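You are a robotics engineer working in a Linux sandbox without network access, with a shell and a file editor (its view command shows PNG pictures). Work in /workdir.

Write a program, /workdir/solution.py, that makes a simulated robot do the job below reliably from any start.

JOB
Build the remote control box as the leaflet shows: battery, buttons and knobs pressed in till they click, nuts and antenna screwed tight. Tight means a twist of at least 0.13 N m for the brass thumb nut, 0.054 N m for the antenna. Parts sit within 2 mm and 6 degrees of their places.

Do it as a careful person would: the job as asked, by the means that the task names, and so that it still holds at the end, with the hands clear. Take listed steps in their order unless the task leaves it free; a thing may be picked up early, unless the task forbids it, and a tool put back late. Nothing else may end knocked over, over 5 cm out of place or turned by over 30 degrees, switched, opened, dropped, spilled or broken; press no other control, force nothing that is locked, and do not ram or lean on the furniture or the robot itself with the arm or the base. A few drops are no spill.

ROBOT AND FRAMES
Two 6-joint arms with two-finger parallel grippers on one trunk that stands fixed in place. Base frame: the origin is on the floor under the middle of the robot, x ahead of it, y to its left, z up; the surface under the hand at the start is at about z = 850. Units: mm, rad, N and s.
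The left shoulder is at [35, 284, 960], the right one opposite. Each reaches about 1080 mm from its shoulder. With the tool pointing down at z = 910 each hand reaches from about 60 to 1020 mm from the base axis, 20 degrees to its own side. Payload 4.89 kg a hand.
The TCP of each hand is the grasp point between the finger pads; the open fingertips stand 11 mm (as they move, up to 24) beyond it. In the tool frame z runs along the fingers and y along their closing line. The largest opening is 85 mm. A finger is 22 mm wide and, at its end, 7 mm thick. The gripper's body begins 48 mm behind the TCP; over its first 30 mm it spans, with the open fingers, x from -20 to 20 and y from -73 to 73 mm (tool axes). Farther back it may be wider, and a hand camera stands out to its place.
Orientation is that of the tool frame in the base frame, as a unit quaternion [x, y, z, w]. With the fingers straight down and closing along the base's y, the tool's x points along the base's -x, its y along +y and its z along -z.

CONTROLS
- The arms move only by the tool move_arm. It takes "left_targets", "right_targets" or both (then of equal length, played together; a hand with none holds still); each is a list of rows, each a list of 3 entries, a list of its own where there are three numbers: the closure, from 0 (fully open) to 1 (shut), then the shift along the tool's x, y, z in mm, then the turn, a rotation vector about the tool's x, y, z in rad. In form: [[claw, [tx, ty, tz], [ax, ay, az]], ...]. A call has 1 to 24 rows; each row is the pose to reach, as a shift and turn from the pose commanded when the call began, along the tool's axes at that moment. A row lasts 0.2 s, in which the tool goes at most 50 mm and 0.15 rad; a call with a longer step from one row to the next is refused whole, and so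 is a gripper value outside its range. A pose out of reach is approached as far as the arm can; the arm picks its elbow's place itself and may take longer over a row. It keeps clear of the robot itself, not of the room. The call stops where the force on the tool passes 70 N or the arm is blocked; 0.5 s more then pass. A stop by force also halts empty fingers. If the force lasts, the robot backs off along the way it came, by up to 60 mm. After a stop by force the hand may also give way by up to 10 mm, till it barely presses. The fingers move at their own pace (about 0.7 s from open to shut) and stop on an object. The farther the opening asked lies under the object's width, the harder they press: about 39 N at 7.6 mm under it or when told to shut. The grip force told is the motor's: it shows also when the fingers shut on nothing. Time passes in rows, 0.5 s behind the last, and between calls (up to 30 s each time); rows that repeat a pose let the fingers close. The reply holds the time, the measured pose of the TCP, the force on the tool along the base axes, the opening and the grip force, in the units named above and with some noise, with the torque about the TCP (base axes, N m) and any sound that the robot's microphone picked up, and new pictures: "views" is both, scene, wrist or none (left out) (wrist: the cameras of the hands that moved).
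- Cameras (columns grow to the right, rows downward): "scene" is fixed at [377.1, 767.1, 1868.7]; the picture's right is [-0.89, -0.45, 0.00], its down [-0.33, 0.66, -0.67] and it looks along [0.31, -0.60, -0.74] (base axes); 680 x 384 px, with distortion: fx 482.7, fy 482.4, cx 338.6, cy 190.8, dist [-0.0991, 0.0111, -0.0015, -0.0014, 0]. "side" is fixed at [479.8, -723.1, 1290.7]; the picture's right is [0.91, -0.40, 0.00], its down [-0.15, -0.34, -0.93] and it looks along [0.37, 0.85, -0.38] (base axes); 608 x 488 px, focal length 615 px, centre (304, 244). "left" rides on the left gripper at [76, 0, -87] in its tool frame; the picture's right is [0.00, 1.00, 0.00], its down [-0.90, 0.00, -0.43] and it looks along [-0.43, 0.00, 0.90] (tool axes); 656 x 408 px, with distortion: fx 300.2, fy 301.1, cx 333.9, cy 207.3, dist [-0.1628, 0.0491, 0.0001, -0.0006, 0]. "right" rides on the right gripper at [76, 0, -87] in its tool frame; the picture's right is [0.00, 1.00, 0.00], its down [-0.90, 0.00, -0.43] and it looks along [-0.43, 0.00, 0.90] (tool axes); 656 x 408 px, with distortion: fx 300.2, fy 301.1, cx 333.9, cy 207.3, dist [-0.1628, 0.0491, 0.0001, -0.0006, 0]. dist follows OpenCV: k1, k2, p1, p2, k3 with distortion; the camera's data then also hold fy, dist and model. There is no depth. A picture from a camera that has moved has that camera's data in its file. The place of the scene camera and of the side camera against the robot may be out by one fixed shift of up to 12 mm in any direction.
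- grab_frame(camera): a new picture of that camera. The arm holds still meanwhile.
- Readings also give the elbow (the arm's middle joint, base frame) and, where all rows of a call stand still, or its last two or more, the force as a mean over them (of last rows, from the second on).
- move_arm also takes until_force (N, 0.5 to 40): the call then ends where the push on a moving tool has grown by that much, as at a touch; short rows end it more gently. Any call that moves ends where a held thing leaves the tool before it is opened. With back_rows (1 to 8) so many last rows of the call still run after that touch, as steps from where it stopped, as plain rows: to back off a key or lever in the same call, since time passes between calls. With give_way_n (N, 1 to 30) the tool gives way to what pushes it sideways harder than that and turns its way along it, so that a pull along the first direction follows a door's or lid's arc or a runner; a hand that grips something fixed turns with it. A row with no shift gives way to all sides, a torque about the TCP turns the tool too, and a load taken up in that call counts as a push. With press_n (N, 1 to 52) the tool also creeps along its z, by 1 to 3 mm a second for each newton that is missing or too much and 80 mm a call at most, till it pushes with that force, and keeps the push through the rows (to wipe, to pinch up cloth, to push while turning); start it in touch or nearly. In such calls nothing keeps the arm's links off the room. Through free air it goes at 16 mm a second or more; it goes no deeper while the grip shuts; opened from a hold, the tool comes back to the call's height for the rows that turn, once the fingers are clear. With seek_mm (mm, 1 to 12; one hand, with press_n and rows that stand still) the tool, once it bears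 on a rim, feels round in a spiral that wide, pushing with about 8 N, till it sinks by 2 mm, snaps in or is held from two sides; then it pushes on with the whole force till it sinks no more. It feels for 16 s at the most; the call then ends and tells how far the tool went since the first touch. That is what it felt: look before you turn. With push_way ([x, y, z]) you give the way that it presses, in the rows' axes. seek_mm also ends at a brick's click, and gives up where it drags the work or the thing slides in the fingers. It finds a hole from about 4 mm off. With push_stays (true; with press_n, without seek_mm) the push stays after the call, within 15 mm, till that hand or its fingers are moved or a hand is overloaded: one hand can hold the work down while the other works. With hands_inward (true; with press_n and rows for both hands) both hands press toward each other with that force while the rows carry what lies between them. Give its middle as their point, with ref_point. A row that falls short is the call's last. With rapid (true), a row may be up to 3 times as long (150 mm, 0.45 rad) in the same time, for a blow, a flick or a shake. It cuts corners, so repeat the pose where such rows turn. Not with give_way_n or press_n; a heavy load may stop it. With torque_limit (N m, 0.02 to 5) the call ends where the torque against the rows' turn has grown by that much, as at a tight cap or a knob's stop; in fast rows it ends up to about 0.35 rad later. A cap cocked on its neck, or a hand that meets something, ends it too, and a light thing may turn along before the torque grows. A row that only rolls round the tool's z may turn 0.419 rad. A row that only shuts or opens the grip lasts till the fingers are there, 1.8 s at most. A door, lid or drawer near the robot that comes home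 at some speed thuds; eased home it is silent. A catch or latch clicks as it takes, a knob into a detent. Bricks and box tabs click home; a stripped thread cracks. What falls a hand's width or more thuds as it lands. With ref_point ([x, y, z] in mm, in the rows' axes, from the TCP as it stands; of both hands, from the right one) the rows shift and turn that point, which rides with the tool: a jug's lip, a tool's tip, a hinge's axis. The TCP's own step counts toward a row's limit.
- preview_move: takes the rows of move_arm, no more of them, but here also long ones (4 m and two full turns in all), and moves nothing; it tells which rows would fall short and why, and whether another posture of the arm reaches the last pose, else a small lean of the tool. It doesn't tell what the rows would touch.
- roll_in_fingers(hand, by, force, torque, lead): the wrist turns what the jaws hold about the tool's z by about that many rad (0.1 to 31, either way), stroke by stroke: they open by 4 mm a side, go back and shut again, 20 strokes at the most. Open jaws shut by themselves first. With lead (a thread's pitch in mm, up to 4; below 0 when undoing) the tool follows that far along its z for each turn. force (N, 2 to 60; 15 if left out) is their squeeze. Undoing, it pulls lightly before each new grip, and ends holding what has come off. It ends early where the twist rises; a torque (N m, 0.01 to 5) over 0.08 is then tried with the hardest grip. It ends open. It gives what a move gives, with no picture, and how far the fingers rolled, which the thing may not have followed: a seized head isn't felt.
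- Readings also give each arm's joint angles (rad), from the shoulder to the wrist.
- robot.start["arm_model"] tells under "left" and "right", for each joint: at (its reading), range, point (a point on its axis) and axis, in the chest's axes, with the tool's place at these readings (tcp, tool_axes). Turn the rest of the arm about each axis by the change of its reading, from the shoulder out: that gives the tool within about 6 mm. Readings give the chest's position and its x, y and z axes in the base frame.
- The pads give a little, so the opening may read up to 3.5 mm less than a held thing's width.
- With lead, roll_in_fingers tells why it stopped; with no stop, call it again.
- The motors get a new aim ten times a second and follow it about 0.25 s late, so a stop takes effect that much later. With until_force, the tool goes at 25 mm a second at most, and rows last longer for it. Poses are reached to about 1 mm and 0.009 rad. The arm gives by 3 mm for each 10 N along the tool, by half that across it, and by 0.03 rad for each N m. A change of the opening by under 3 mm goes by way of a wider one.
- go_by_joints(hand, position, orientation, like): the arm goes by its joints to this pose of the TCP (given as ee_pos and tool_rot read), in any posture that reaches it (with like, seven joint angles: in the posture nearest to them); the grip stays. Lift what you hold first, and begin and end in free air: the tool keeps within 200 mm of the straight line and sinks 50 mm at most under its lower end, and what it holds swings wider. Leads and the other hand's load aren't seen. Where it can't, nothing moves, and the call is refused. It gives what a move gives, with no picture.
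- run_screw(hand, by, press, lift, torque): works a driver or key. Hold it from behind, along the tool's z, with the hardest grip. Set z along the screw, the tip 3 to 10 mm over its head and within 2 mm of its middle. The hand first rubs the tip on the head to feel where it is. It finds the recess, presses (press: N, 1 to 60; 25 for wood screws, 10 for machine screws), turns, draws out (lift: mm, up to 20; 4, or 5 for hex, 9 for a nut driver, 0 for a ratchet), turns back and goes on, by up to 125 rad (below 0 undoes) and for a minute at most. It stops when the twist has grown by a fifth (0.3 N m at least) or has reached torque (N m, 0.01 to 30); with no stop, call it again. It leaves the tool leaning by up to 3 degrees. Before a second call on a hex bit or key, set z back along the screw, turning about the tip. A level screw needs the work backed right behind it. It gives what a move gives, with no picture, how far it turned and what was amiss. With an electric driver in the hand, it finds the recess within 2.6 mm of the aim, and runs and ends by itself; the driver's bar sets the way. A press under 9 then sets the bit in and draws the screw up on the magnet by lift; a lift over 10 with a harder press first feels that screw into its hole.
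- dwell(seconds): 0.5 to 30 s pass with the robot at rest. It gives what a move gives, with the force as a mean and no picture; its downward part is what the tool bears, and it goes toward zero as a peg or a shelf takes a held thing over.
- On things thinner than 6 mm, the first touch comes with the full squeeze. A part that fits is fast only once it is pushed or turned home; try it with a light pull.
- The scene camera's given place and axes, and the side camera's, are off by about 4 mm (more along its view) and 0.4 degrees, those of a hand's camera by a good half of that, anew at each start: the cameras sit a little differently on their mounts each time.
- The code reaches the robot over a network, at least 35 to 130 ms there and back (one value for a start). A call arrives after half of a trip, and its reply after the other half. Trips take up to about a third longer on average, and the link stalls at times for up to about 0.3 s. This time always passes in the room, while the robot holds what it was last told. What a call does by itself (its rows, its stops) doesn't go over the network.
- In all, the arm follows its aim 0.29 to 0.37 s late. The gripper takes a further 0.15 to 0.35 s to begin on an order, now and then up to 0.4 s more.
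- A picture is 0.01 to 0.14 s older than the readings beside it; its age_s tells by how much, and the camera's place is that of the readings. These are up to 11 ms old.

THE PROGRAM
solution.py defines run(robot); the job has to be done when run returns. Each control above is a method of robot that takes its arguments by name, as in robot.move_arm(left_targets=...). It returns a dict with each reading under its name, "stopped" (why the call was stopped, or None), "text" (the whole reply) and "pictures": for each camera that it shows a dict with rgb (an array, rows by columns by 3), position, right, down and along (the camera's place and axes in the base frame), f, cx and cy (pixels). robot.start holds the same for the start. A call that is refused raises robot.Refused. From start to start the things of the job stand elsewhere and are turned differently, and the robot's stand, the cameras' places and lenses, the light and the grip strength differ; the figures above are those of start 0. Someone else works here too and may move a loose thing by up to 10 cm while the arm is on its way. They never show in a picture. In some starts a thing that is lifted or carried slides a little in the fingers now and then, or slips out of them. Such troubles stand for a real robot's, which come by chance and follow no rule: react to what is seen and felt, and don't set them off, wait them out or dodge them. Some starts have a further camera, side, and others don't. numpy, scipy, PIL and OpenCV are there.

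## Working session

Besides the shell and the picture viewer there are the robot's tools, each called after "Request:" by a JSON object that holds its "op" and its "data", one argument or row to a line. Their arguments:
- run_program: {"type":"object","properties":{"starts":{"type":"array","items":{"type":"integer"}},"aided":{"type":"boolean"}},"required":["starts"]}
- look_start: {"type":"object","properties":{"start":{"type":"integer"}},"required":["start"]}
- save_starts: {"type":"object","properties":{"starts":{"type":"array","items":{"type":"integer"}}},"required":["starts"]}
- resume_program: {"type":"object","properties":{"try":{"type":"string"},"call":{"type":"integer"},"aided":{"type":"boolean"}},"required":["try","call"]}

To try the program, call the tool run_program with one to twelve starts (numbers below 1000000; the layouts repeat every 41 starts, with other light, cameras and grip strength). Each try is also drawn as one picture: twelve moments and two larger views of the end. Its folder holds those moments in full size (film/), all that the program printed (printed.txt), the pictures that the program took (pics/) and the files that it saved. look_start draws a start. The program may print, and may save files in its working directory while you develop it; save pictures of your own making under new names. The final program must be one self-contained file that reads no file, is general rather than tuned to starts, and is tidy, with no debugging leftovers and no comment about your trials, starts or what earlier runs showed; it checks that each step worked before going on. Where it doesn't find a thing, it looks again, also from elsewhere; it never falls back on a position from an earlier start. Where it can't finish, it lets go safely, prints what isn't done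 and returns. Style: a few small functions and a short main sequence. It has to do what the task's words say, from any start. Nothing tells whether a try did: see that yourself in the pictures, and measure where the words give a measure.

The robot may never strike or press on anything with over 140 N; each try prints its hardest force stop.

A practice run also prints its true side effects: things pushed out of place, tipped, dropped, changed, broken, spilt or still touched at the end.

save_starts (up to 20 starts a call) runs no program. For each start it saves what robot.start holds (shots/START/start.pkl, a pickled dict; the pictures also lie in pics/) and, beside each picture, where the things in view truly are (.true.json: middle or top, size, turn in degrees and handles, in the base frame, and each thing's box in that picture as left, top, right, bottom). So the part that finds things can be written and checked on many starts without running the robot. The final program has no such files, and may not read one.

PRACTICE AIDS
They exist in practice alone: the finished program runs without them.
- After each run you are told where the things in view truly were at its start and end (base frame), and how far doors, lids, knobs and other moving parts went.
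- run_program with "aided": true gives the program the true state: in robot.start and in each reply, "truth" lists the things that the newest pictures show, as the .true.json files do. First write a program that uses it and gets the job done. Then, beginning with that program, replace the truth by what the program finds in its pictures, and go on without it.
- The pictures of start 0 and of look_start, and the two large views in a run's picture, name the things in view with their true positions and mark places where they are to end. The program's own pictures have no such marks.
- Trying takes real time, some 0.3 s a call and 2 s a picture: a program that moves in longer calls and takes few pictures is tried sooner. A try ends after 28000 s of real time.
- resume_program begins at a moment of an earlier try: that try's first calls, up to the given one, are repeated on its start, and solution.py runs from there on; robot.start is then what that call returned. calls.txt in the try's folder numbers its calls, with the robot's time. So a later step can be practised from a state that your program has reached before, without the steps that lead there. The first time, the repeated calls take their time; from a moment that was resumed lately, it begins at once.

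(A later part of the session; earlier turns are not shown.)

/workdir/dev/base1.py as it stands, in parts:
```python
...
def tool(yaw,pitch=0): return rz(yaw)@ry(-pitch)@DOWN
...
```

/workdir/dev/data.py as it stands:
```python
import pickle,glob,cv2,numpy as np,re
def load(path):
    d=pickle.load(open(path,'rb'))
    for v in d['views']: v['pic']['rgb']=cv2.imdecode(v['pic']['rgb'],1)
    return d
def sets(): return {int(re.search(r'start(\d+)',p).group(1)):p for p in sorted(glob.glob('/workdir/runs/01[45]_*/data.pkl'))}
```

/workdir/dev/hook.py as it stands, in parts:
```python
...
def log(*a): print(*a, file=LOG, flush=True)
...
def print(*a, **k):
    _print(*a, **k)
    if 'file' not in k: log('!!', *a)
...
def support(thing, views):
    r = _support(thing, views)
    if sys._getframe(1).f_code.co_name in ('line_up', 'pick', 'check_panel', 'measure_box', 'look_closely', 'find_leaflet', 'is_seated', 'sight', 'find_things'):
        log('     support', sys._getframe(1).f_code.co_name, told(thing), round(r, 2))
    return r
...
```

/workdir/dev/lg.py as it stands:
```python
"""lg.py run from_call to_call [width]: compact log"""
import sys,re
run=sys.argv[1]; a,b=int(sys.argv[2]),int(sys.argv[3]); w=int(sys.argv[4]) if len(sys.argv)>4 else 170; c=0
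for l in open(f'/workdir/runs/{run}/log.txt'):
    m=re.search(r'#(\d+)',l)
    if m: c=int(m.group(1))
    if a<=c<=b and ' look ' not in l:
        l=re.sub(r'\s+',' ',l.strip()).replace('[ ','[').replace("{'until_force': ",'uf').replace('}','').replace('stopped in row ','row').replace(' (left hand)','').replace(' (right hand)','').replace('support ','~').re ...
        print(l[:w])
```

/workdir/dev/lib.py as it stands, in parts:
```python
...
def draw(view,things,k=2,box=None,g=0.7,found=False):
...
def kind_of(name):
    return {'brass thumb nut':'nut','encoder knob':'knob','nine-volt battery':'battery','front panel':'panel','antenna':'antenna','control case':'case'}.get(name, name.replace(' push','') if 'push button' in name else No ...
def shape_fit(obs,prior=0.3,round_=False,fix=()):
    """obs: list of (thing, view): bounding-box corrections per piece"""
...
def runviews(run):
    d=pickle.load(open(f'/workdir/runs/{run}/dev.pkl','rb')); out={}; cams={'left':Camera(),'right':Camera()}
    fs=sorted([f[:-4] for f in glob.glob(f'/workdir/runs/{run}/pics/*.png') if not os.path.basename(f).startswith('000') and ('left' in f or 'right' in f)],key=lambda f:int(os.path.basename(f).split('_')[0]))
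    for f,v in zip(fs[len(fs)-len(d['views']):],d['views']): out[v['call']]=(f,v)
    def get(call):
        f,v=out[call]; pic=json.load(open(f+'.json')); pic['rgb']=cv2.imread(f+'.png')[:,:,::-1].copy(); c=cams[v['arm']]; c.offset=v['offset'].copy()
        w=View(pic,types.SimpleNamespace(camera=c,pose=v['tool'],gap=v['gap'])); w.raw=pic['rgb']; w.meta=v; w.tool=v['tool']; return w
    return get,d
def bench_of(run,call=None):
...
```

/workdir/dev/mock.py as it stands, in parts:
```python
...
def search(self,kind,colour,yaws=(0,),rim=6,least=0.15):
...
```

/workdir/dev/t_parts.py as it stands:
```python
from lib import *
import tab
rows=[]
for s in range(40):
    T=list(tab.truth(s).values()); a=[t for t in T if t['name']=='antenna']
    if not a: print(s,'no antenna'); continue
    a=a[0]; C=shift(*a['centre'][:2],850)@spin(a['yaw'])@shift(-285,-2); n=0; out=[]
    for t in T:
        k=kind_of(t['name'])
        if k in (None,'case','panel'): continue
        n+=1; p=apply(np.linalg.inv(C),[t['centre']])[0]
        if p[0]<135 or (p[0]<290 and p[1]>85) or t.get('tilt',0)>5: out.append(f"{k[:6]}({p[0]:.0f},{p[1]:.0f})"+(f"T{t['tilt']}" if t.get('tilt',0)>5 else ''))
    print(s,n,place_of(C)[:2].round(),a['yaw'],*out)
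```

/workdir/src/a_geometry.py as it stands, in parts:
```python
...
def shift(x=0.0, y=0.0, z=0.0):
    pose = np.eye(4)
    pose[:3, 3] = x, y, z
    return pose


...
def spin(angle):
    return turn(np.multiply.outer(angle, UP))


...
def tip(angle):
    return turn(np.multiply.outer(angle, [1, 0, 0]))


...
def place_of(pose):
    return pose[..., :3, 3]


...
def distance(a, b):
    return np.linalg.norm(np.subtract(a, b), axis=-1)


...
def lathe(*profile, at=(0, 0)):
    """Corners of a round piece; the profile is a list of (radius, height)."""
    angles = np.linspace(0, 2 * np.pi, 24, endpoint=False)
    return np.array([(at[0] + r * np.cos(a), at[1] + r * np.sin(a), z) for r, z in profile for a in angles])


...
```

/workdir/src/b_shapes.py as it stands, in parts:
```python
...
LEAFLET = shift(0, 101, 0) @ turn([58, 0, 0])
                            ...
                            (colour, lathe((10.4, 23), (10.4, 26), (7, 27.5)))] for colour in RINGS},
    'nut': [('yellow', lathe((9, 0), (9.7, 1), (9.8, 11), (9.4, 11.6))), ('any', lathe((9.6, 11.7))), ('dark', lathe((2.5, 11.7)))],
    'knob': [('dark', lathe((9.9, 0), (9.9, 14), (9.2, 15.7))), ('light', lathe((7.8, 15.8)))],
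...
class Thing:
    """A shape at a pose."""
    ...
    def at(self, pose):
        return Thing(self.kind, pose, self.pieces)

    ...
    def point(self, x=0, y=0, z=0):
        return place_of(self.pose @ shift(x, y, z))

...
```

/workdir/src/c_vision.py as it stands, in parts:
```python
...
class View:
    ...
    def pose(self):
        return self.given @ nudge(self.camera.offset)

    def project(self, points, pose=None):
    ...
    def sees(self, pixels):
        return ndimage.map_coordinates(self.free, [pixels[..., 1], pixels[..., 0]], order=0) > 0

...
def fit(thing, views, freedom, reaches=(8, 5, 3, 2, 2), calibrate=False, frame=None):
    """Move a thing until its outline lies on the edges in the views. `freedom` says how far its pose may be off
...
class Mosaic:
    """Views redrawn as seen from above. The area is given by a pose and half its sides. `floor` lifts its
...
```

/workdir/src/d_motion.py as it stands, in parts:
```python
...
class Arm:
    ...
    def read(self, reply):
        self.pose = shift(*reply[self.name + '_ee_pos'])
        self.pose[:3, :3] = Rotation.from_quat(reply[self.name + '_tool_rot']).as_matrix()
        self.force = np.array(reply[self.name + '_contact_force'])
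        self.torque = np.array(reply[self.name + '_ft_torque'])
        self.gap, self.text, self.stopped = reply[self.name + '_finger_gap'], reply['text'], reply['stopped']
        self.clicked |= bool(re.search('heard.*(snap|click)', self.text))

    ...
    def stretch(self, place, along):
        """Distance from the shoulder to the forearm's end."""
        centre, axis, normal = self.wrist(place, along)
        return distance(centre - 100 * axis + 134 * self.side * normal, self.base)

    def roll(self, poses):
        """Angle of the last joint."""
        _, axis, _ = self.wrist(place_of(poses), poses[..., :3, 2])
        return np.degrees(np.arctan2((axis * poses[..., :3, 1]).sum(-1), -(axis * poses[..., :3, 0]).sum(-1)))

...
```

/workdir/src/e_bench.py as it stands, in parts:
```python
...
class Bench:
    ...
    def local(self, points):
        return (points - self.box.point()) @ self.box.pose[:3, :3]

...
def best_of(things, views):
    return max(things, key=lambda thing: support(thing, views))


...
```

```bash
cd /workdir; cat tab.py | head -20; cd dev; sed -i 's/^import tab$/import os; os.chdir("\/workdir"); import tab/' t_parts.py; python3 t_parts.py
```

```text
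import json,glob,sys,pickle
KEEP=['button','nut','knob','battery','antenna','panel','case','project']
def truth(s):
    T={}
    for f in glob.glob(f'shots/{s}/pics/*.true.json'):
        for t in json.load(open(f))['things']:
            if 'centre' in t: T[(t['name'],tuple(t['centre']))]=t
    return T
if __name__=='__main__':
  for s in map(int,sys.argv[1:]):
    T=truth(s)
    d=pickle.load(open(f'shots/{s}/start.pkl','rb'))
    print('==',s,'L',[int(v) for v in d['left_ee_pos']],'R',[int(v) for v in d['right_ee_pos']],'side' in d['pictures'])
    print('; '.join(f"{t['name'].replace(' push button','').replace('brass thumb ','').replace('encoder ','').replace('nine-volt ','').replace('green project ','').replace('front ','').replace('control ','')} {','.join(str(int(x)) for x in t['centre'])}"+(f" y{int(t['yaw'])}" if any(k in t['name'] for k in ['panel','case','project','batt','anten']) else '')+(f" t{t['tilt']}" if t.get('tilt') else '') for k,t in sorted(T.items()) if any(k in t['name'] for k in KEEP)))
0 11 [828. 120.] -90.0 nut(130,19)
1 11 [776. -41.] -135.0 nut(122,-21) yellow(134,62) knob(243,228)
2 11 [741. -76.] -135.0 nut(277,216) green (134,45) knob(269,136)
3 11 [741. -76.] -135.0 nut(124,34) green (248,139) blue b(342,73)T83 knob(275,244)
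4 11 [812.  65.] -135.0 nut(269,136) knob(304,112)T86
5 11 [847.  30.] -135.0 red bu(257,156) knob(236,109)T86
6 11 [ 776. -112.] -135.0 red bu(124,19) blue b(301,125)T83
7 11 [741. -76.] -135.0 nut(244,218) knob(134,73)
8 11 [812. -76.] -135.0 batter(325,-70)T25 nut(264,203) knob(264,102)T27
9 11 [812.  65.] -135.0 knob(125,29)
10 11 [728. 120.] -90.0 nut(236,168) knob(129,-66)
11 11 [ 812. -147.] -135.0 nut(255,119) green (344,90)T83 yellow(264,165) red bu(132,-76)
12 11 [847.  30.] -135.0 batter(123,-64) red bu(261,199) knob(257,125)
13 11 [778.  70.] -90.0 nut(128,35)
14 11 [847.  30.] -135.0 green (280,198) knob(-124,67)
15 11 [ 776. -112.] -135.0 nut(318,56)T50 yellow(134,62) blue b(284,213) knob(245,105) knob(322,3)T25
16 11 [776. -41.] -135.0 yellow(243,136)
17 11 [776. -41.] -135.0 yellow(134,62) blue b(344,80)T83 knob(269,165)
18 11 [741. -76.] -135.0 green (283,215) knob(279,140)
19 11 [812.  65.] -135.0 red bu(287,124)T83 knob(257,153)
20 11 [847. 100.] -135.0 nut(127,-72) knob(240,145)
21 11 [778.  70.] -90.0 nut(258,100)T19 green (334,67)T83 knob(263,188) knob(240,144)
22 11 [678.  70.] -90.0 red bu(258,172) blue b(263,224) knob(131,-24) knob(334,-79)T90
23 11 [847.  30.] -135.0 batter(279,174) nut(133,61)
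24 11 [812. -76.] -135.0 red bu(269,145) blue b(263,208)
25 11 [778.  70.] -90.0 red bu(257,149)
26 11 [847.  30.] -135.0 green (261,192)
27 11 [882. -76.] -135.0 nut(127,-40) yellow(257,189) red bu(133,56)
28 11 [812. -76.] -135.0 red bu(284,204)
29 11 [ 847. -112.] -135.0 batter(270,172) yellow(134,62) blue b(133,20)
30 11 [812.  65.] -135.0 batter(313,-73)T21 nut(282,162)
31 11 [847.  30.] -135.0 green (336,-50)T83 knob(267,238)
32 11 [ 847. -112.] -135.0 batter(263,140) nut(274,235) yellow(134,62)
33 11 [578.  70.] -90.0 red bu(246,143) knob(129,72)
34 11 [776. -41.] -135.0 knob(248,162)
35 11 [776. -41.] -135.0 yellow(133,18)
36 11 [776. -41.] -135.0 red bu(342,34)T83 knob(267,204)
37 11 [812.  -5.] -135.0 batter(325,49)T13 nut(257,211)
38 11 [847. -41.] -135.0 batter(319,-46)T15 blue b(226,211)
39 11 [678.  70.] -90.0 blue b(132,-19) knob(260,162)
```

```bash
cd /workdir/dev; cat > t14.py <<'E'
from lib import *
get,d=runviews('019_start14'); b=bench_of('019_start14',329)
print([(t.kind,b.local(t.point()).round(1)) for t in b.fixtures])
ims=[]
for c in (325,327,329):
    c=min([v['call'] for v in d['views']],key=lambda k:abs(k-c)); v=get(c)
    for h in (22,):
        m=Mosaic([v],b.box.pose@shift(-150,40,h),(90,80),0.3); rgb,seen=m.layers[0]
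        im=(255*np.clip(rgb/255,0,1)**0.5).astype(np.uint8)
        for x in (-120,-210):
            P=lambda x,y:(int((x+240)/0.3),int((y+40)/0.3))
            cv2.rectangle(im,P(x-7,-56),P(x+7,56),(255,0,0),1)
        ims.append(im[::-1])
cv2.imwrite('/workdir/v/a.png',np.hstack(ims)[:,:,::-1])
E
python3 t14.py
```

```text
[('board', array([-0.4,  1.5,  0. ])), ('furniture', array([-0.4,  1.5,  0. ])), ('leaflet', array([-52.2, 101.6,  -0. ])), ('leaflet', array([ 47.7, 103.4,  -0. ]))]
```

View /workdir/v/a.png

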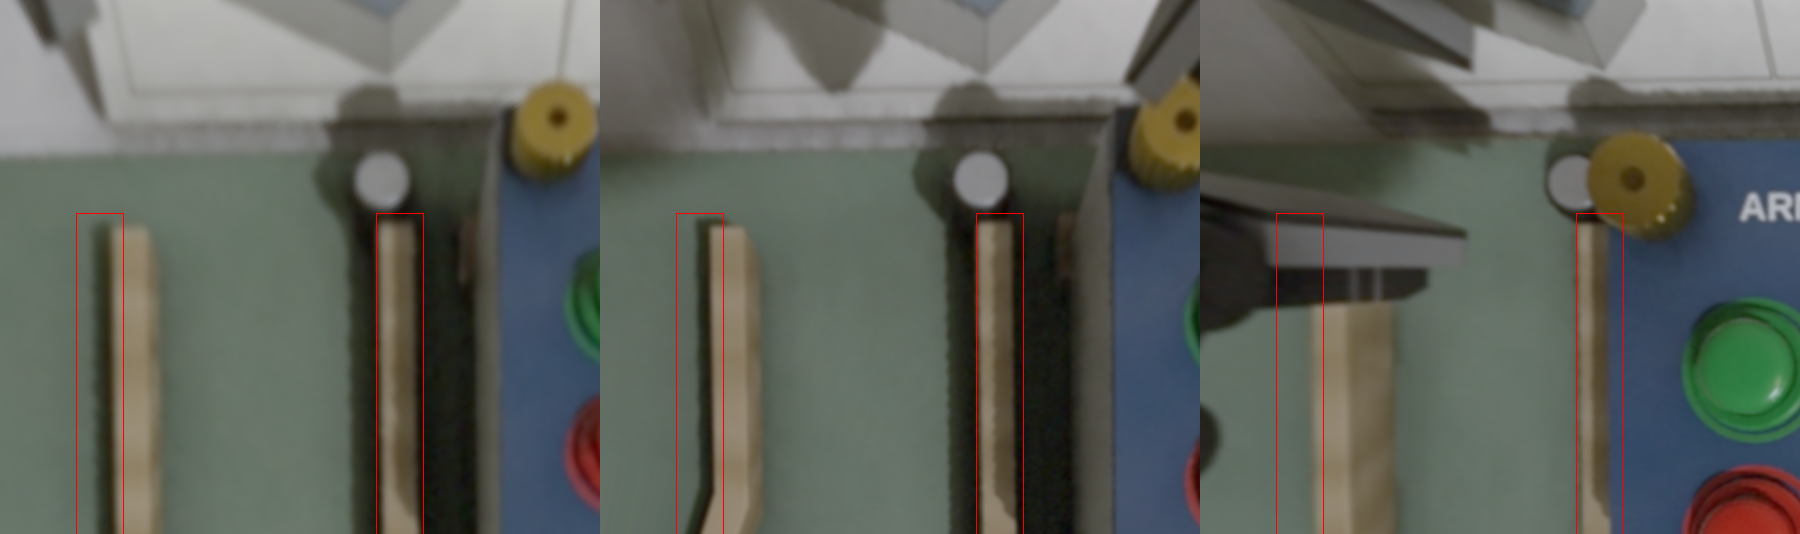

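```bash
cd /workdir; grep -H 'find_leaflet' runs/019_*/log.txt runs/018_*/log.txt | cut -c1-120; cd dev; cat > t_leaf.py <<'E'
from lib import *
ims=[]
for s in (14,4,38,27,20,0):
    get,d=runviews(f'019_start{s}'); st=d['states'][min(d['states'])]; V=[get(v['call']) for v in d['views'] if v['call']<=min(d['states'])]
    for W in (V[-3:],V[:1]):
        m=Mosaic(W,st['box']@LEAFLET@shift(0,90),(300,120),1.0)
        n=sum(x for _,x in m.layers); rgb=sum(r*x[...,None] for r,x in m.layers)/np.maximum(n,1)[...,None]
        im=(255*np.clip(rgb/255,0,1)**0.6).astype(np.uint8)[::-1].copy(); cv2.putText(im,str(s),(5,15),0,.5,(255,255,0)); ims.append(im)
cv2.imwrite('/workdir/v/a.png',np.vstack([np.hstack(ims[i:i+2]) for i in range(0,12,2)])[:,:,::-1])
E
python3 t_leaf.py
```

```text
runs/019_start0/log.txt:     support find_leaflet leaflet [ -6.8 102.    2.3] tilt 58 0.87
runs/019_start14/log.txt:     support find_leaflet leaflet [ 38.5 101.9   1. ] tilt 58 0.34
runs/019_start20/log.txt:     support find_leaflet leaflet [  1.2 100.8   1.7] tilt 58 0.82
runs/019_start21/log.txt:     support find_leaflet leaflet [ -0.2 101.1   1.2] tilt 59 0.88
runs/019_start27/log.txt:     support find_leaflet leaflet [-16.8 104.5   0.3] tilt 59 0.87
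runs/019_start3/log.txt:     support find_leaflet leaflet [  0.5 100.6   0.7] tilt 59 0.88
runs/019_start33/log.txt:     support find_leaflet leaflet [  0.2 100.1   1.6] tilt 59 0.88
runs/019_start38/log.txt:     support find_leaflet leaflet [-66.1 102.1   0.4] tilt 58 0.86
runs/019_start4/log.txt:     support find_leaflet leaflet [ 35.8 101.    0.5] tilt 57 0.35
runs/019_start8/log.txt:     support find_leaflet leaflet [  0.2 100.6   0.1] tilt 59 0.89
runs/018_start0/log.txt:     support find_leaflet leaflet [ -6.7 102.5   2. ] tilt 58 0.86
runs/018_start14/log.txt:     support find_leaflet leaflet [ 37.2 101.7   0.8] tilt 58 0.33
runs/018_start14/log.txt:     support find_leaflet leaflet [  1.8 100.8   0.8] tilt 59 0.77
runs/018_start21/log.txt:     support find_leaflet leaflet [  0.6 101.2   1.9] tilt 59 0.91
runs/018_start27/log.txt:     support find_leaflet leaflet [-16.6 104.6   0.4] tilt 59 0.87
runs/018_start3/log.txt:     support find_leaflet leaflet [  0.1 100.7   0.8] tilt 59 0.89
runs/018_start33/log.txt:     support find_leaflet leaflet [ 0.9 99.9  2. ] tilt 59 0.89
runs/018_start4/log.txt:     support find_leaflet leaflet [ 12.3 100.3   1.8] tilt 58 0.52
runs/018_start8/log.txt:     support find_leaflet leaflet [  0.2 100.6   0.4] tilt 59 0.89
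```

View /workdir/v/a.png

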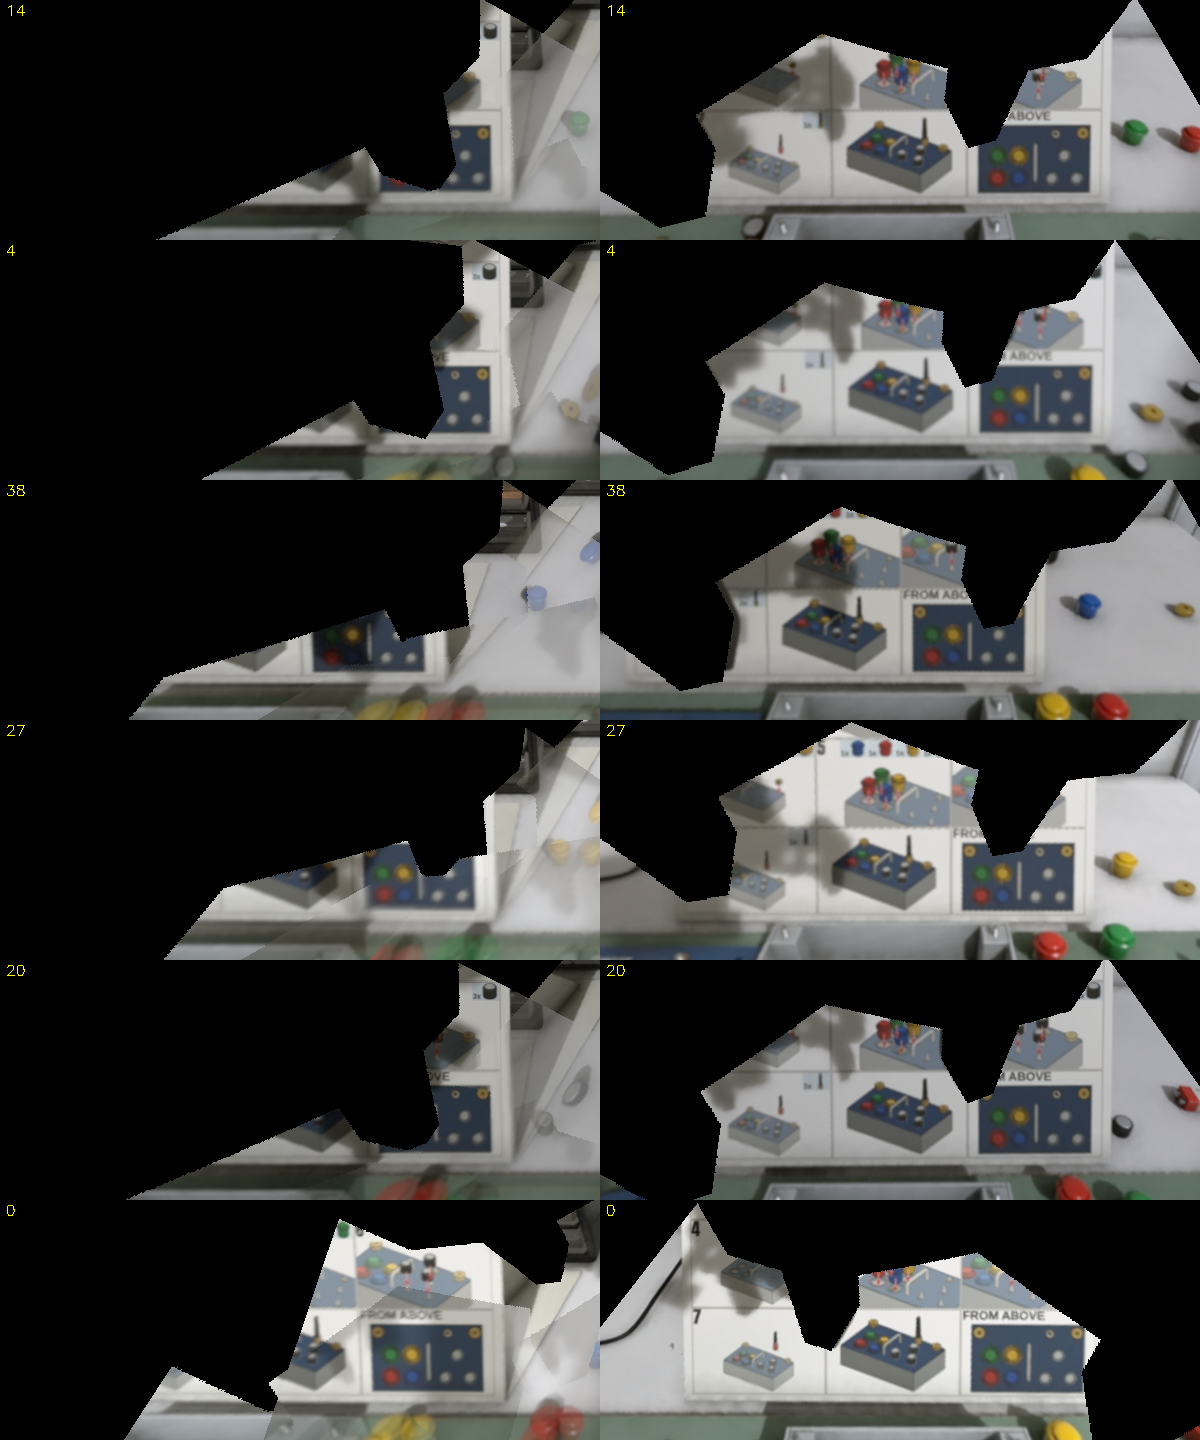

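```bash
cd /workdir/dev; cat > t20.py <<'E'
from lib import *
get,d=runviews('019_start20'); b=bench_of('019_start20',128); v=get(128); arm=b.left
print(arm.base, b.robot.start['chest position'], b.robot.start['chest axes'])
T=shift(*b.box.point(-73.2,39.7,89.3)); T[:3,:3]=v.tool[:3,:3]; foot=place_of(T@v.meta['held'][1])
for a in range(0,140,10):
    P=shift(*foot)@spin(-a)@shift(*-foot)@T; print(a,round(float(arm.stretch(place_of(P),P[:3,2])),1),round(float(arm.roll(P))),round(np.degrees(np.arctan2(P[1,1],P[0,1]))),b.local(place_of(P)).round(1))
E
python3 t20.py; cd ..; grep -n '' runs/019_start20/calls.txt | sed -n 132,133p | cut -c1-600; python3 dev/lg.py 019_start38 146 203 140 | grep -v '^[<>~]' | head -64; python3 -c "
import pickle,pprint
s=pickle.load(open('shots/20/start.pkl','rb')); pprint.pprint(s['arm_model']['left'],width=200,compact=True)"
```

```text
[ 60.  419.9 960. ] [-0.0, -0.1, 960.0] [[1.0, 0.0, 0.0], [0.0, 1.0, 0.0], [0.0, 0.0, 1.0]]
0 753.6 -31 110 [-73.2  39.7  89.3]
10 742.5 -21 100 [-74.1  38.2  89.3]
20 734.4 -10 90 [-75.2  36.8  89.3]
30 729.6 0 80 [-76.6  35.7  89.3]
40 728.2 11 70 [-78.1  34.8  89.3]
50 730.3 21 60 [-79.8  34.2  89.3]
60 736.0 32 50 [-81.5  33.9  89.3]
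70 745.1 42 40 [-83.3  33.9  89.3]
80 757.4 53 30 [-85.   34.2  89.3]
90 772.7 65 20 [-86.6  34.8  89.3]
100 790.5 76 10 [-88.2  35.7  89.3]
110 810.3 87 0 [-89.5  36.9  89.3]
120 831.4 98 -10 [-90.7  38.2  89.3]
130 853.1 109 -20 [-91.5  39.7  89.3]
132:132 327.4 s move_arm
133:133 328.3 s move_arm
#147 t380 r 1r c1.00 p [-75. 47.4 947.2] T30.2 Y165 f [-0.8 0.1 -0.3] tz 0.02 g19.6 38.6
#148 t382 r 8r c1.00 uf3 p [-75.3 47.9 944.3] T30.1 Y165 f [-0.2 -0.3 0.4] tz -0.05 g19.3 39.2 row5: TOUCH
#149 t383 r 1r c1.00 p [-75.4 47.9 944.3] T30.1 Y165 f [-2.4 -0.3 4.5] tz -0.01 g19.3 38.7
#150 t386 r 10r c1.00 {'rapid': True p [-78.4 36.4 943.8] T30.3 Y65 f [3.4 -1. 1.5] tz 0.01 g18.2 38.7
#151 t388 r 7r c1.00 p [-78.2 36.3 944.3] T30.2 Y65 f [3.6 1.9 -1.9] tz 0.02 g18.2 38.9
#152 t389 r 1r c1.00 p [-78.3 36.3 943.9] T30.2 Y65 f [0.5 0.4 -0.1] tz -0.02 g18.2 39.1
#153 t392 r 10r c0.69 {'rapid': True p [-75.7 47.7 943.8] T29.9 Y165 f [0.3 0.1 0.4] tz 0.04 g26.1 0.3
#154 t395 r 10r c1.00 {'rapid': True, 'torque_limit': 0.14 p [-79.1 38.1 944. ] T30.0 Y64 f [2.7 -2.2 0.1] tz 0.01 g17.7 38.7
#155 t398 r 10r c0.69 {'rapid': True p [-76.3 48.3 943.4] T30.0 Y165 f [0.2 0.6 1.2] tz 0.01 g25.8 0.1
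#156 t402 r 10r c1.00 {'rapid': True, 'torque_limit': 0.14 p [-78.9 38.1 943. ] T30.0 Y65 f [2. -0.9 0.6] tz 0.03 g18.0 39.0
#157 t405 r 10r c0.69 {'rapid': True p [-77. 48.3 943.5] T30.1 Y165 f [0.2 0.7 0.2] tz -0.01 g26.2 0.0
#158 t408 r 10r c1.00 {'rapid': True, 'torque_limit': 0.14 p [-78.9 38. 943.9] T30.3 Y64 f [3.4 0.7 0.7] tz 0.04 g18.1 38.1
#159 t411 r 10r c0.69 {'rapid': True p [-76.8 47.7 943.3] T29.9 Y165 f [-0.4 0. 1.1] tz 0.01 g26.0 0.1
#160 t414 r 10r c1.00 {'rapid': True, 'torque_limit': 0.14 p [-79.3 38.9 942.9] T30.1 Y64 f [2.1 -1.6 -0.3] tz 0.0 g18.0 38.4
#161 t417 r 10r c0.69 {'rapid': True p [-76.4 48.4 943. ] T29.8 Y165 f [-0.5 0.4 0.4] tz 0.0 g26.3 0.0
#162 t420 r 10r c1.00 {'rapid': True, 'torque_limit': 0.14 p [-79.3 38.9 942.1] T30.2 Y64 f [3. -0.7 -0.4] tz 0.04 g17.9 38.6
#163 t424 r 10r c0.69 {'rapid': True p [-76.1 48.8 943.1] T30.3 Y165 f [-0.3 0.2 0.7] tz 0.01 g26.4 0.1
#164 t428 r 10r c1.00 {'rapid': True, 'torque_limit': 0.14 p [-79.2 38.2 942.3] T30.0 Y65 f [3.3 -1.3 -2. ] tz -0.01 g18.0 38.8
#165 t432 r 10r c0.69 {'rapid': True p [-76.4 48.9 942.3] T29.8 Y165 f [-0.2 0.3 1.5] tz -0.02 g26.4 0.0
#166 t435 r 10r c1.00 {'rapid': True, 'torque_limit': 0.14 p [-79. 38.6 941.9] T30.1 Y65 f [-0.4 -2. -0.4] tz -0.01 g18.4 39.5
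#167 t438 r 10r c0.69 {'rapid': True p [-76.1 49.1 942.9] T29.8 Y165 f [-0.1 -0.1 0.3] tz -0.01 g26.3 0.1
#168 t441 r 10r c1.00 {'rapid': True, 'torque_limit': 0.14 p [-79.2 38.4 941.9] T30.0 Y65 f [-1. -1.5 -0.6] tz 0.01 g17.8 38.7
#169 t444 r 10r c0.69 {'rapid': True p [-76.1 48.9 942. ] T30.2 Y165 f [-0.7 2.1 0.3] tz -0.01 g26.6 0.0
#170 t448 r 10r c1.00 {'rapid': True, 'torque_limit': 0.14 p [-79. 39. 941.8] T29.8 Y65 f [-0.9 -0.2 0.1] tz -0.03 g17.9 38.7
#171 t451 r 10r c0.69 {'rapid': True p [-76.8 48.6 942.6] T29.9 Y165 f [-0.3 0.1 1.1] tz -0.03 g26.7 0.0
#172 t454 r 10r c1.00 {'rapid': True, 'torque_limit': 0.14 p [-79. 38.5 942.1] T30.2 Y64 f [2. -0.3 1.1] tz -0.03 g18.2 38.8
#173 t457 r 10r c0.69 {'rapid': True p [-75.9 48.9 941.7] T29.9 Y165 f [-0.2 -0.3 -0.3] tz 0.03 g26.2 0.1
#174 t460 r 10r c1.00 {'rapid': True, 'torque_limit': 0.14 p [-78.9 38.5 941.6] T30.2 Y64 f [2.2 3. 0. ] tz 0.02 g18.0 39.3
#175 t464 r 10r c0.69 {'rapid': True p [-76.8 49.1 941.3] T29.9 Y165 f [-0.2 -0.3 1. ] tz -0.03 g26.5 0.0
#176 t467 r 10r c1.00 {'rapid': True, 'torque_limit': 0.14 p [-79.1 39. 940.8] T30.0 Y65 f [2.5 0.9 0.5] tz 0.04 g17.9 38.5
#177 t470 r 10r c0.69 {'rapid': True p [-77.1 48.5 940.3] T30.1 Y165 f [-0.7 0. 0.2] tz 0.02 g26.4 0.1
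#178 t473 r 10r c1.00 {'rapid': True, 'torque_limit': 0.14 p [-79.2 39. 939.9] T30.1 Y65 f [-1. -1.9 0.1] tz 0.01 g18.3 39.2
#179 t476 r 10r c0.69 {'rapid': True p [-76.6 48.6 941.3] T29.9 Y165 f [0. -0.4 1.1] tz 0.01 g26.5 0.0
#180 t479 r 10r c1.00 {'rapid': True, 'torque_limit': 0.14 p [-79. 38.7 940.8] T29.8 Y65 f [-1. -0.5 0.5] tz -0.03 g18.1 38.8
#181 t482 r 10r c0.69 {'rapid': True p [-76.4 49.1 941.1] T30.0 Y165 f [0.3 -0.3 0. ] tz -0.02 g26.5 0.0
#182 t486 r 10r c1.00 {'rapid': True, 'torque_limit': 0.14 p [-79.2 38.8 940.5] T30.0 Y64 f [3.3 -0.6 0.5] tz 0.05 g17.9 39.3
#183 t489 r 10r c0.69 {'rapid': True p [-77.6 48.9 940.7] T29.9 Y165 f [-0.2 1.6 -0.4] tz 0.04 g26.4 0.0
#184 t492 r 10r c1.00 {'rapid': True, 'torque_limit': 0.14 p [-79.4 39.2 940.6] T30.0 Y65 f [-1.2 -2.1 0.4] tz -0.05 g18.1 38.8
#185 t495 r 10r c0.69 {'rapid': True p [-76.2 49.4 940.2] T30.0 Y165 f [-0.8 1. 0.7] tz -0.02 g26.2 0.1
#186 t498 r 10r c1.00 {'rapid': True, 'torque_limit': 0.14 p [-79.3 38.9 940.1] T30.0 Y65 f [1.1 -2.3 -0.8] tz -0.02 g18.5 38.6
#187 t502 r 10r c0.69 {'rapid': True p [-75.9 49.9 940.3] T30.0 Y165 f [0.6 -0.8 -0.4] tz 0.01 g26.3 0.1
#188 t505 r 10r c1.00 {'rapid': True, 'torque_limit': 0.14 p [-79.1 39. 940.3] T30.1 Y64 f [-1.8 -1.2 0. ] tz -0.03 g17.9 39.0
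#189 t509 r 10r c0.69 {'rapid': True p [-76.5 49.9 940.1] T30.1 Y165 f [0.4 0.1 -0.3] tz -0.03 g26.4 0.0
#190 t512 r 10r c1.00 {'rapid': True, 'torque_limit': 0.14 p [-79. 38. 940.6] T30.0 Y65 f [3.5 2.4 1.9] tz 0.07 g17.8 38.8
#191 t516 r 10r c0.69 {'rapid': True p [-76.4 49.3 940.2] T29.9 Y165 f [0.5 -0.7 0.1] tz 0.01 g26.0 0.2
#192 t519 r 10r c1.00 {'rapid': True, 'torque_limit': 0.14 p [-79.5 39.5 940. ] T29.8 Y65 f [-1.1 -1.1 0.3] tz 0.01 g17.8 38.3
#193 t522 r 10r c0.69 {'rapid': True p [-76.5 48.6 941.1] T29.8 Y165 f [0.2 0.1 0.6] tz 0.03 g26.1 0.1
#194 t525 r 10r c1.00 {'rapid': True, 'torque_limit': 0.14 p [-78.9 38.6 940.6] T30.3 Y64 f [2.7 -0.5 0. ] tz 0.0 g17.9 38.9
#195 t528 r 10r c0.69 {'rapid': True p [-76.1 50.2 940.9] T29.9 Y165 f [0.4 0.3 0.5] tz 0.0 g25.8 0.0
#196 t531 r 10r c1.00 {'rapid': True, 'torque_limit': 0.14 p [-79.1 39.2 940.2] T30.1 Y65 f [3.3 0.7 -0.6] tz 0.06 g18.0 38.9
#197 t535 r 10r c0.69 {'rapid': True p [-76.8 50.2 941. ] T29.9 Y165 f [-0.4 0.1 0.1] tz 0.01 g26.0 0.0
#198 t539 r 10r c1.00 {'rapid': True, 'torque_limit': 0.14 p [-79.1 39.4 940.3] T30.0 Y65 f [-0.7 2. -0.3] tz 0.06 g18.1 38.3
#199 t542 r 10r c0.69 {'rapid': True p [-77.3 50.6 940.5] T29.9 Y165 f [0. 0.4 0.3] tz 0.0 g25.7 0.1
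#200 t544 r 10r c1.00 {'rapid': True, 'torque_limit': 0.14 p [-76.3 43.6 940.4] T30.4 Y116 f [-1.3 -0.9 -0.1] tz -0.27 g18.1 38.6 row8: the 
#201 t546 r 5r c0.69 {'rapid': True p [-76.3 49.1 940.1] T30.2 Y162 f [0.6 -0.2 0.4] tz 0.03 g26.1 0.1
#202 t548 r 9r c1.00 {'rapid': True, 'torque_limit': 0.14 p [-76.6 47.5 940. ] T30.1 Y159 f [-1.3 -1.4 0.3] tz -0.26 g17.9 38.9 row3: the to
#203 t550 r 1r c0.69 p [-76.5 48.1 939.9] T30.2 Y160 f [-0.1 0.1 0.7] tz 0.02 g26.0 0.0
{'at': [0.11083, 0.06824, 0.0, 1.41424, 1.48248, 1.57045, 0.11118],
 'axis': [[0.0, 0.0, -1.0], [0.1106, 0.9939, 0.0], [0.0, 0.0, 0.0], [0.1106, 0.9939, 0.0], [-0.1106, -0.9939, 0.0], [0.9939, -0.1106, 0.0], [0.0, 0.0003, 1.0]],
 'point': [[60.0, 420.0, 0.0], [44.7, 282.8, 0.0], [44.7, 282.8, 0.0], [88.0, 409.8, 424.0], [476.1, 366.7, 458.6], [462.1, 240.4, 458.6], [561.4, 229.3, 358.6]],
 'range': [[-2.96706, 2.96706], [-1.65806, 1.95477], [0.0, 0.0], [0.03491, 2.86234], [-1.15192, 4.76475], [-2.96706, 2.96706], [-3.05433, 3.05433]],
 'slides': [False, False, False, False, False, False, False],
 'tcp': [561.4, 229.3, 216.6],
 'tool_axes': [[-1.0, -0.0003, 0.0], [-0.0003, 1.0, -0.0003], [0.0, -0.0003, -1.0]]}
```

```bash
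cd /workdir/dev; cat > t_nut.py <<'E'
from lib import *
get,d=runviews('019_start27'); ims=[]
cs=[v['call'] for v in d['views'] if 203<v['call']<262]
for c in cs:
    v=get(c); T=[t for t in v.meta['truth'] if 'nut' in t['name'] and t['centre'][2]<890]
    if not T: continue
    t=T[0]; u=v.project(np.array([t['centre']],float))[0]
    if distance(place_of(v.pose),t['centre'])>230 or not v.sees(u[None])[0]: continue
    k=6; im=(255*(v.raw/255.)**0.6).astype(np.uint8); im=cv2.resize(im,None,fx=k,fy=k,interpolation=cv2.INTER_CUBIC)
    im=cv2.getRectSubPix(im,(320,300),tuple(map(float,u*k))); cv2.putText(im,f"{c} T{t.get('tilt')}",(5,15),0,.5,(255,255,0)); ims.append(im)
ims=(ims+[0*ims[0]]*10)[:10]
cv2.imwrite('/workdir/v/a.png',np.vstack([np.hstack(ims[i:i+5]) for i in (0,5)])[:,:,::-1])
E
python3 t_nut.py; cd ..; grep -n 'look_closely +\|!!' runs/019_start27/log.txt | cut -c1-140 | head -12;  grep -n 'look_closely +\|!!' runs/019_start3/log.txt | cut -c1-140 | sed -n 5,16p;  grep -n 'look_closely +\|!!' runs/019_start8/log.txt | cut -c1-140 | tail -6
```

```text
45:< look_closely +29s cpu 5.3 battery [386.8 -34.    0. ] tilt 0 (err [-0.1 -1.8 -0.4] true tilt 0) up 1.00 print 0.93
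90:< look_closely +7s cpu 0.8 panel [-210.9   -0.3   25.3] tilt 0 (err [ 0.6  0.4 -1.2] true tilt 0) up 1.00
131:< look_closely +14s cpu 4.1 nut [311.9 155.6  -0. ] tilt 0 (err [ 0.3 -0.4 -0.2] true tilt 0) up 1.00
146:!! trouble: a part slipped out of the right hand
167:< look_closely +17s cpu 7.3 nut [127.1 -39.4   9. ] tilt 0 (err [ 1.1 -0.1 -0.2] true tilt 0) up 1.00
295:< look_closely +31s cpu 12.4 nut [284.9 196.1   9.1] tilt 90 (err [ 0.2 -0.3  0.1] true tilt 90) up -0.00
310:!! trouble: a part slipped out of the right hand
341:< look_closely +36s cpu 28.1 nut [225.   50.6  18.3] tilt 90 (err [ 0.4 -0.9  0.3] true tilt 90) up 0.01
369:< look_closely +13s cpu 12.8 nut [  75.2 -187.     9.1] tilt 87 (err [ 0.9 -0.4  0.4] true tilt 90) up 0.05
397:< look_closely +13s cpu 13.2 nut [  75.8 -186.6    9. ] tilt 87 (err [ 0.8 -0.1  0.3] true tilt 90) up 0.06
425:< look_closely +13s cpu 12.8 nut [  76.2 -186.5    9.2] tilt 87 (err [ 0.5 -0.5  0.5] true tilt 90) up 0.05
453:< look_closely +13s cpu 13.4 nut [  75.7 -187.     9.3] tilt 88 (err [0.5 0.2 0.5] true tilt 90) up 0.03
239:< look_closely +8s cpu 8.1 yellow button [395.7 159.2   0. ] tilt 0 (err [-0.4  0.1 -0.3] true tilt 0) up 1.00
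282:< look_closely +15s cpu 8.4 blue button [325.4  73.5  11. ] tilt 84 (err [-0.1 -0.5 -0.6] true tilt 83) up 0.10
308:< look_closely +7s cpu 1.1 blue button [  79.9 -190.6    0. ] tilt 0 (err [-0.6 -0.  -0.3] true tilt 0) up 1.00
322:!! trouble: a part slipped out of the right hand
366:< look_closely +16s cpu 1.6 blue button [-105.7 -184.3    0. ] tilt 0 (err [ 0.2 -0.1 -0.3] true tilt 0) up 1.00
380:!! trouble: a part slipped out of the left hand
426:< look_closely +24s cpu 3.0 blue button [-110.1 -175.3   11.2] tilt 84 (err [-0.5  0.3 -0.4] true tilt 83) up 0.10
454:< look_closely +15s cpu 1.4 blue button [  79.8 -190.4    0. ] tilt 0 (err [-0.2 -0.5 -0.3] true tilt 0) up 1.00
493:< look_closely +7s cpu 2.8 green button [244.4 141.5  -0. ] tilt 0 (err [-0.7  0.3 -0.2] true tilt 0) up 1.00
532:< look_closely +7s cpu 2.5 red button [375.3  44.9   0. ] tilt 0 (err [-0.5  0.  -0.3] true tilt 0) up 1.00
572:< look_closely +9s cpu 3.1 knob [270.5 245.7  -0. ] tilt 0 (err [-0.1  0.5 -0.1] true tilt 0) up 1.00
608:< look_closely +9s cpu 3.8 knob [376.6 -10.2   0. ] tilt 0 (err [-1.1 -0.  -0.1] true tilt 0) up 1.00
519:< look_closely +10s cpu 5.7 []
527:< look_closely +15s cpu 8.2 knob [262.3 100.4   4. ] tilt 27 (err [-0.9  0.6 -0. ] true tilt 25) up 0.89
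542:!! trouble: a part slipped out of the right hand
573:< look_closely +37s cpu 4.8 knob [259.4 103.3  -0. ] tilt 0 (err [-0.6  0.5 -0.1] true tilt 0) up 1.00
612:< look_closely +8s cpu 1.4 antenna [284.7   2.9   9. ] tilt 0 (err [-0.8  0.7 -0.5] true tilt 0) up 1.00
697:!! the box is built
```

View /workdir/v/a.png

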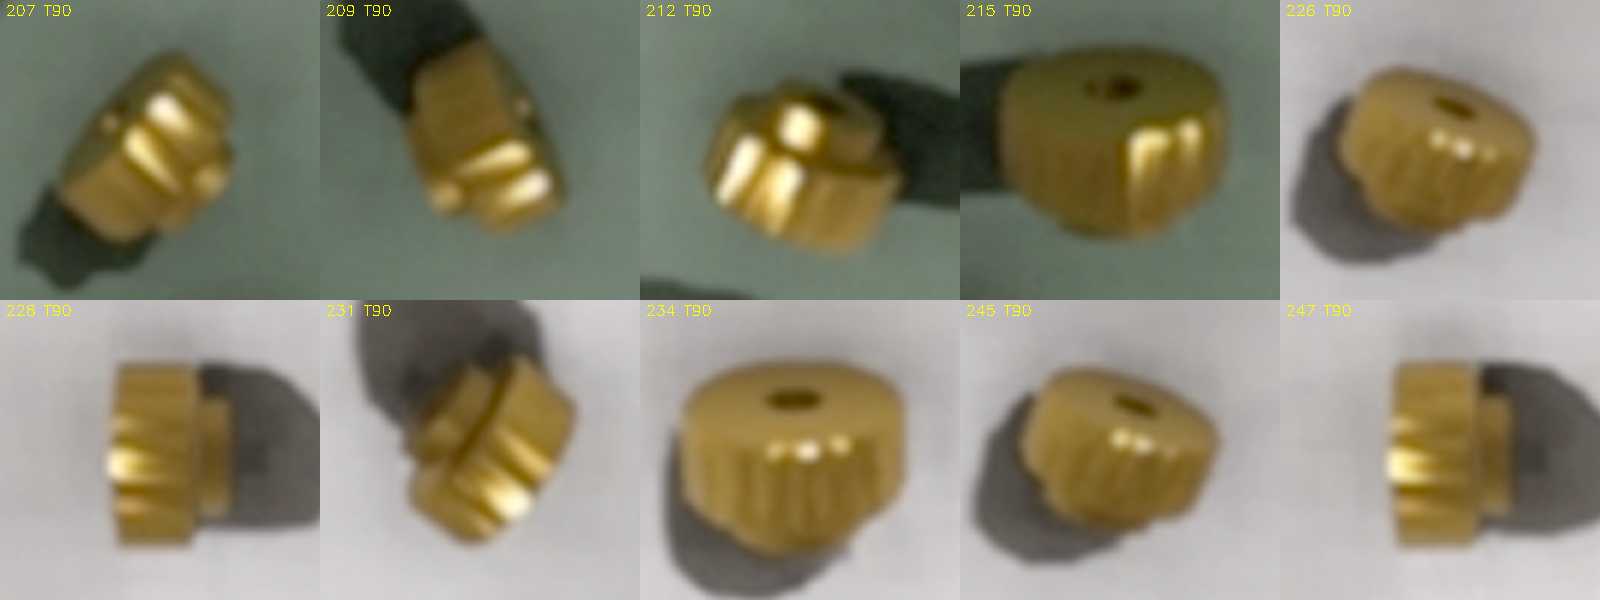

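```bash
cd /workdir; python3 - <<'E'
p='src/b_shapes.py'; s=open(p).read()
s=s.replace("""'nut': [('yellow', lathe((9, 0), (9.7, 1), (9.8, 11), (9.4, 11.6))), ('any', lathe((9.6, 11.7))), ('dark', lathe((2.5, 11.7)))],""",
"""'nut': [('yellow', lathe((9.3, 3.6), (9.8, 4.3), (9.8, 11.2), (9.4, 11.8))), ('any', lathe((6.1, 0), (6.1, 3.6))),
            ('any', lathe((9.6, 11.9))), ('any', lathe((2.3, 11.9)))],""")
open(p,'w').write(s)
E
cat > dev/looks.py <<'E'
"""all close looks of some runs: (run, calls, kind, truth)"""
from lib import *
def looks(pattern):
    for path in sorted(glob.glob(f'/workdir/runs/{pattern}/dev.pkl')):
        run=path.split('/')[-2]; d=pickle.load(open(path,'rb')); meta={v['call']:v for v in d['views']}; cur=None; kind=None
        for l in open(f'/workdir/runs/{run}/log.txt'):
            if l.startswith('> install'): kind=re.search(r't\d+ (.*) \(',l).group(1)
            if l.startswith('> look_closely'): cur=[]
            elif cur is not None and ' look ' in l: cur.append(int(re.search(r'#(\d+)',l).group(1)))
            elif l.startswith('< look_closely'):
                T=[t for c in cur for t in meta[c]['truth'] if kind_of(t['name'])==kind] if cur and all(c in meta for c in cur) else []
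                if T and kind!='panel':
                    tool=meta[cur[-1]]['tool']; off=lambda t:distance(np.cross(np.array(t['centre'])-place_of(tool),tool[:3,2]),0)
                    t=min(T,key=off)
                    if off(t)<30: yield run,cur,kind,t
                cur=None
def mid_of(q):
    c=q.at(np.eye(4)).corners; return q.point(*(c.min(0)+c.max(0))/2)
def up_of(q): return np.degrees(np.arccos(np.clip(q.pose[2,2],-1,1)))
E
cat > dev/t_nut2.py <<'E'
from looks import *
obs=[]; ims=[]; last=None
for run,calls,kind,t in looks('019_*'):
    if kind!='nut' or (run=='019_start27' and calls[0]>260) or (run=='019_start21' and calls[0]>140): continue
    if run!=last: get,d=runviews(run); last=run
    V=[get(c) for c in calls]; b=bench_of(run,calls[0]); c=np.array(t['centre'],float); tilt=t.get('tilt',0)
    G=[Thing('nut',shift(*c)@spin(y)@tip(tilt)@shift(z=-6)) for y in (range(0,360,30) if tilt else [0])]
    q=best_of([fit(g,V,[2,2,1,5*(tilt>0),5*(tilt>0),20],frame=shift(*c)) for g in G],V)
    print(run,calls[0],tilt,round(up_of(q)),(mid_of(q)-c).round(1),round(support(q,V),2)); obs+=[(q,v) for v in V]; ims+=[draw(v,[q],k=6,box=(45,45)) for v in V[:2]]
shape_fit(obs,round_=True)
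ims=(ims+[0*ims[0]]*30)[:28]
cv2.imwrite('/workdir/v/a.png',np.vstack([np.hstack(ims[i:i+7]) for i in range(0,28,7)])[:,:,::-1])
E
cd dev; OMP_NUM_THREADS=1 python3 t_nut2.py
```

```text
019_start0 74 0 0 [ 0.8 -0.8 -0.4] 0.72
019_start0 130 0 0 [ 0.6 -1.2 -0.5] 0.66
019_start0 147 0 0 [ 0.7 -0.7 -0.2] 0.55
019_start14 75 0 0 [-0.  -1.1 -0.3] 0.61
019_start14 112 0 0 [ 0.3 -0.5 -0.2] 0.64
019_start20 73 0 0 [ 1.   0.3 -0.8] 0.69
019_start20 114 0 0 [ 0.5  0.5 -0.6] 0.7
019_start20 149 6 5 [ 0.8  0.2 -0.7] 0.7
019_start21 116 18 17 [ 0.1  0.2 -0.3] 0.66
019_start21 134 0 0 [ 0.4 -0.  -0.9] 0.54
019_start27 74 0 0 [ 0.3 -0.4 -1. ] 0.69
019_start27 93 0 0 [ 1.1 -0.1 -0.3] 0.65
019_start27 178 90 90 [ 0.5  0.1 -0.5] 0.61
019_start27 207 90 89 [ 0.7 -0.5 -0.5] 0.61
019_start27 226 90 87 [ 1.1 -0.4  0.1] 0.63
019_start27 245 90 86 [ 1.  -0.1 -0.1] 0.63
019_start3 74 0 0 [-0.1 -0.  -0.3] 0.63
019_start3 111 0 0 [-0.5  0.  -0.2] 0.65
019_start33 73 0 0 [-1.  -0.7  0. ] 0.68
019_start33 111 0 0 [-0.8 -0.6 -0.8] 0.59
019_start38 96 0 0 [-1.   0.1 -0.4] 0.7
019_start38 133 0 0 [-1.   0.  -0.8] 0.69
019_start4 74 0 0 [-1.  -0.5 -0.4] 0.69
019_start4 84 0 0 [-0.8  0.  -0.8] 0.67
019_start4 126 0 0 [-0.8 -0.5 -0.7] 0.66
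019_start4 139 0 0 [-1.1 -0.5 -0.5] 0.67
019_start4 152 0 0 [-1.1 -0.6 -0.5] 0.66
019_start8 89 0 0 [-0.2  0.9 -0.4] 0.62
019_start8 127 0 0 [-0.5  0.6 -0.8] 0.71
   0 yellow 2081 ('dr_lo dr_hi dz_lo dz_hi', array([-0.22,  0.  , -0.28,  0.06]))
   1 any 132 ('dr_lo dr_hi dz_lo dz_hi', array([ 0.04, -0.28,  0.17, -0.46]))
   2 any 1330 ('dr_lo dr_hi dz_lo dz_hi', array([ 0.11,  0.11, -0.27, -0.27]))
   3 any 276 ('dr_lo dr_hi dz_lo dz_hi', array([0.09, 0.09, 0.16, 0.16]))
```

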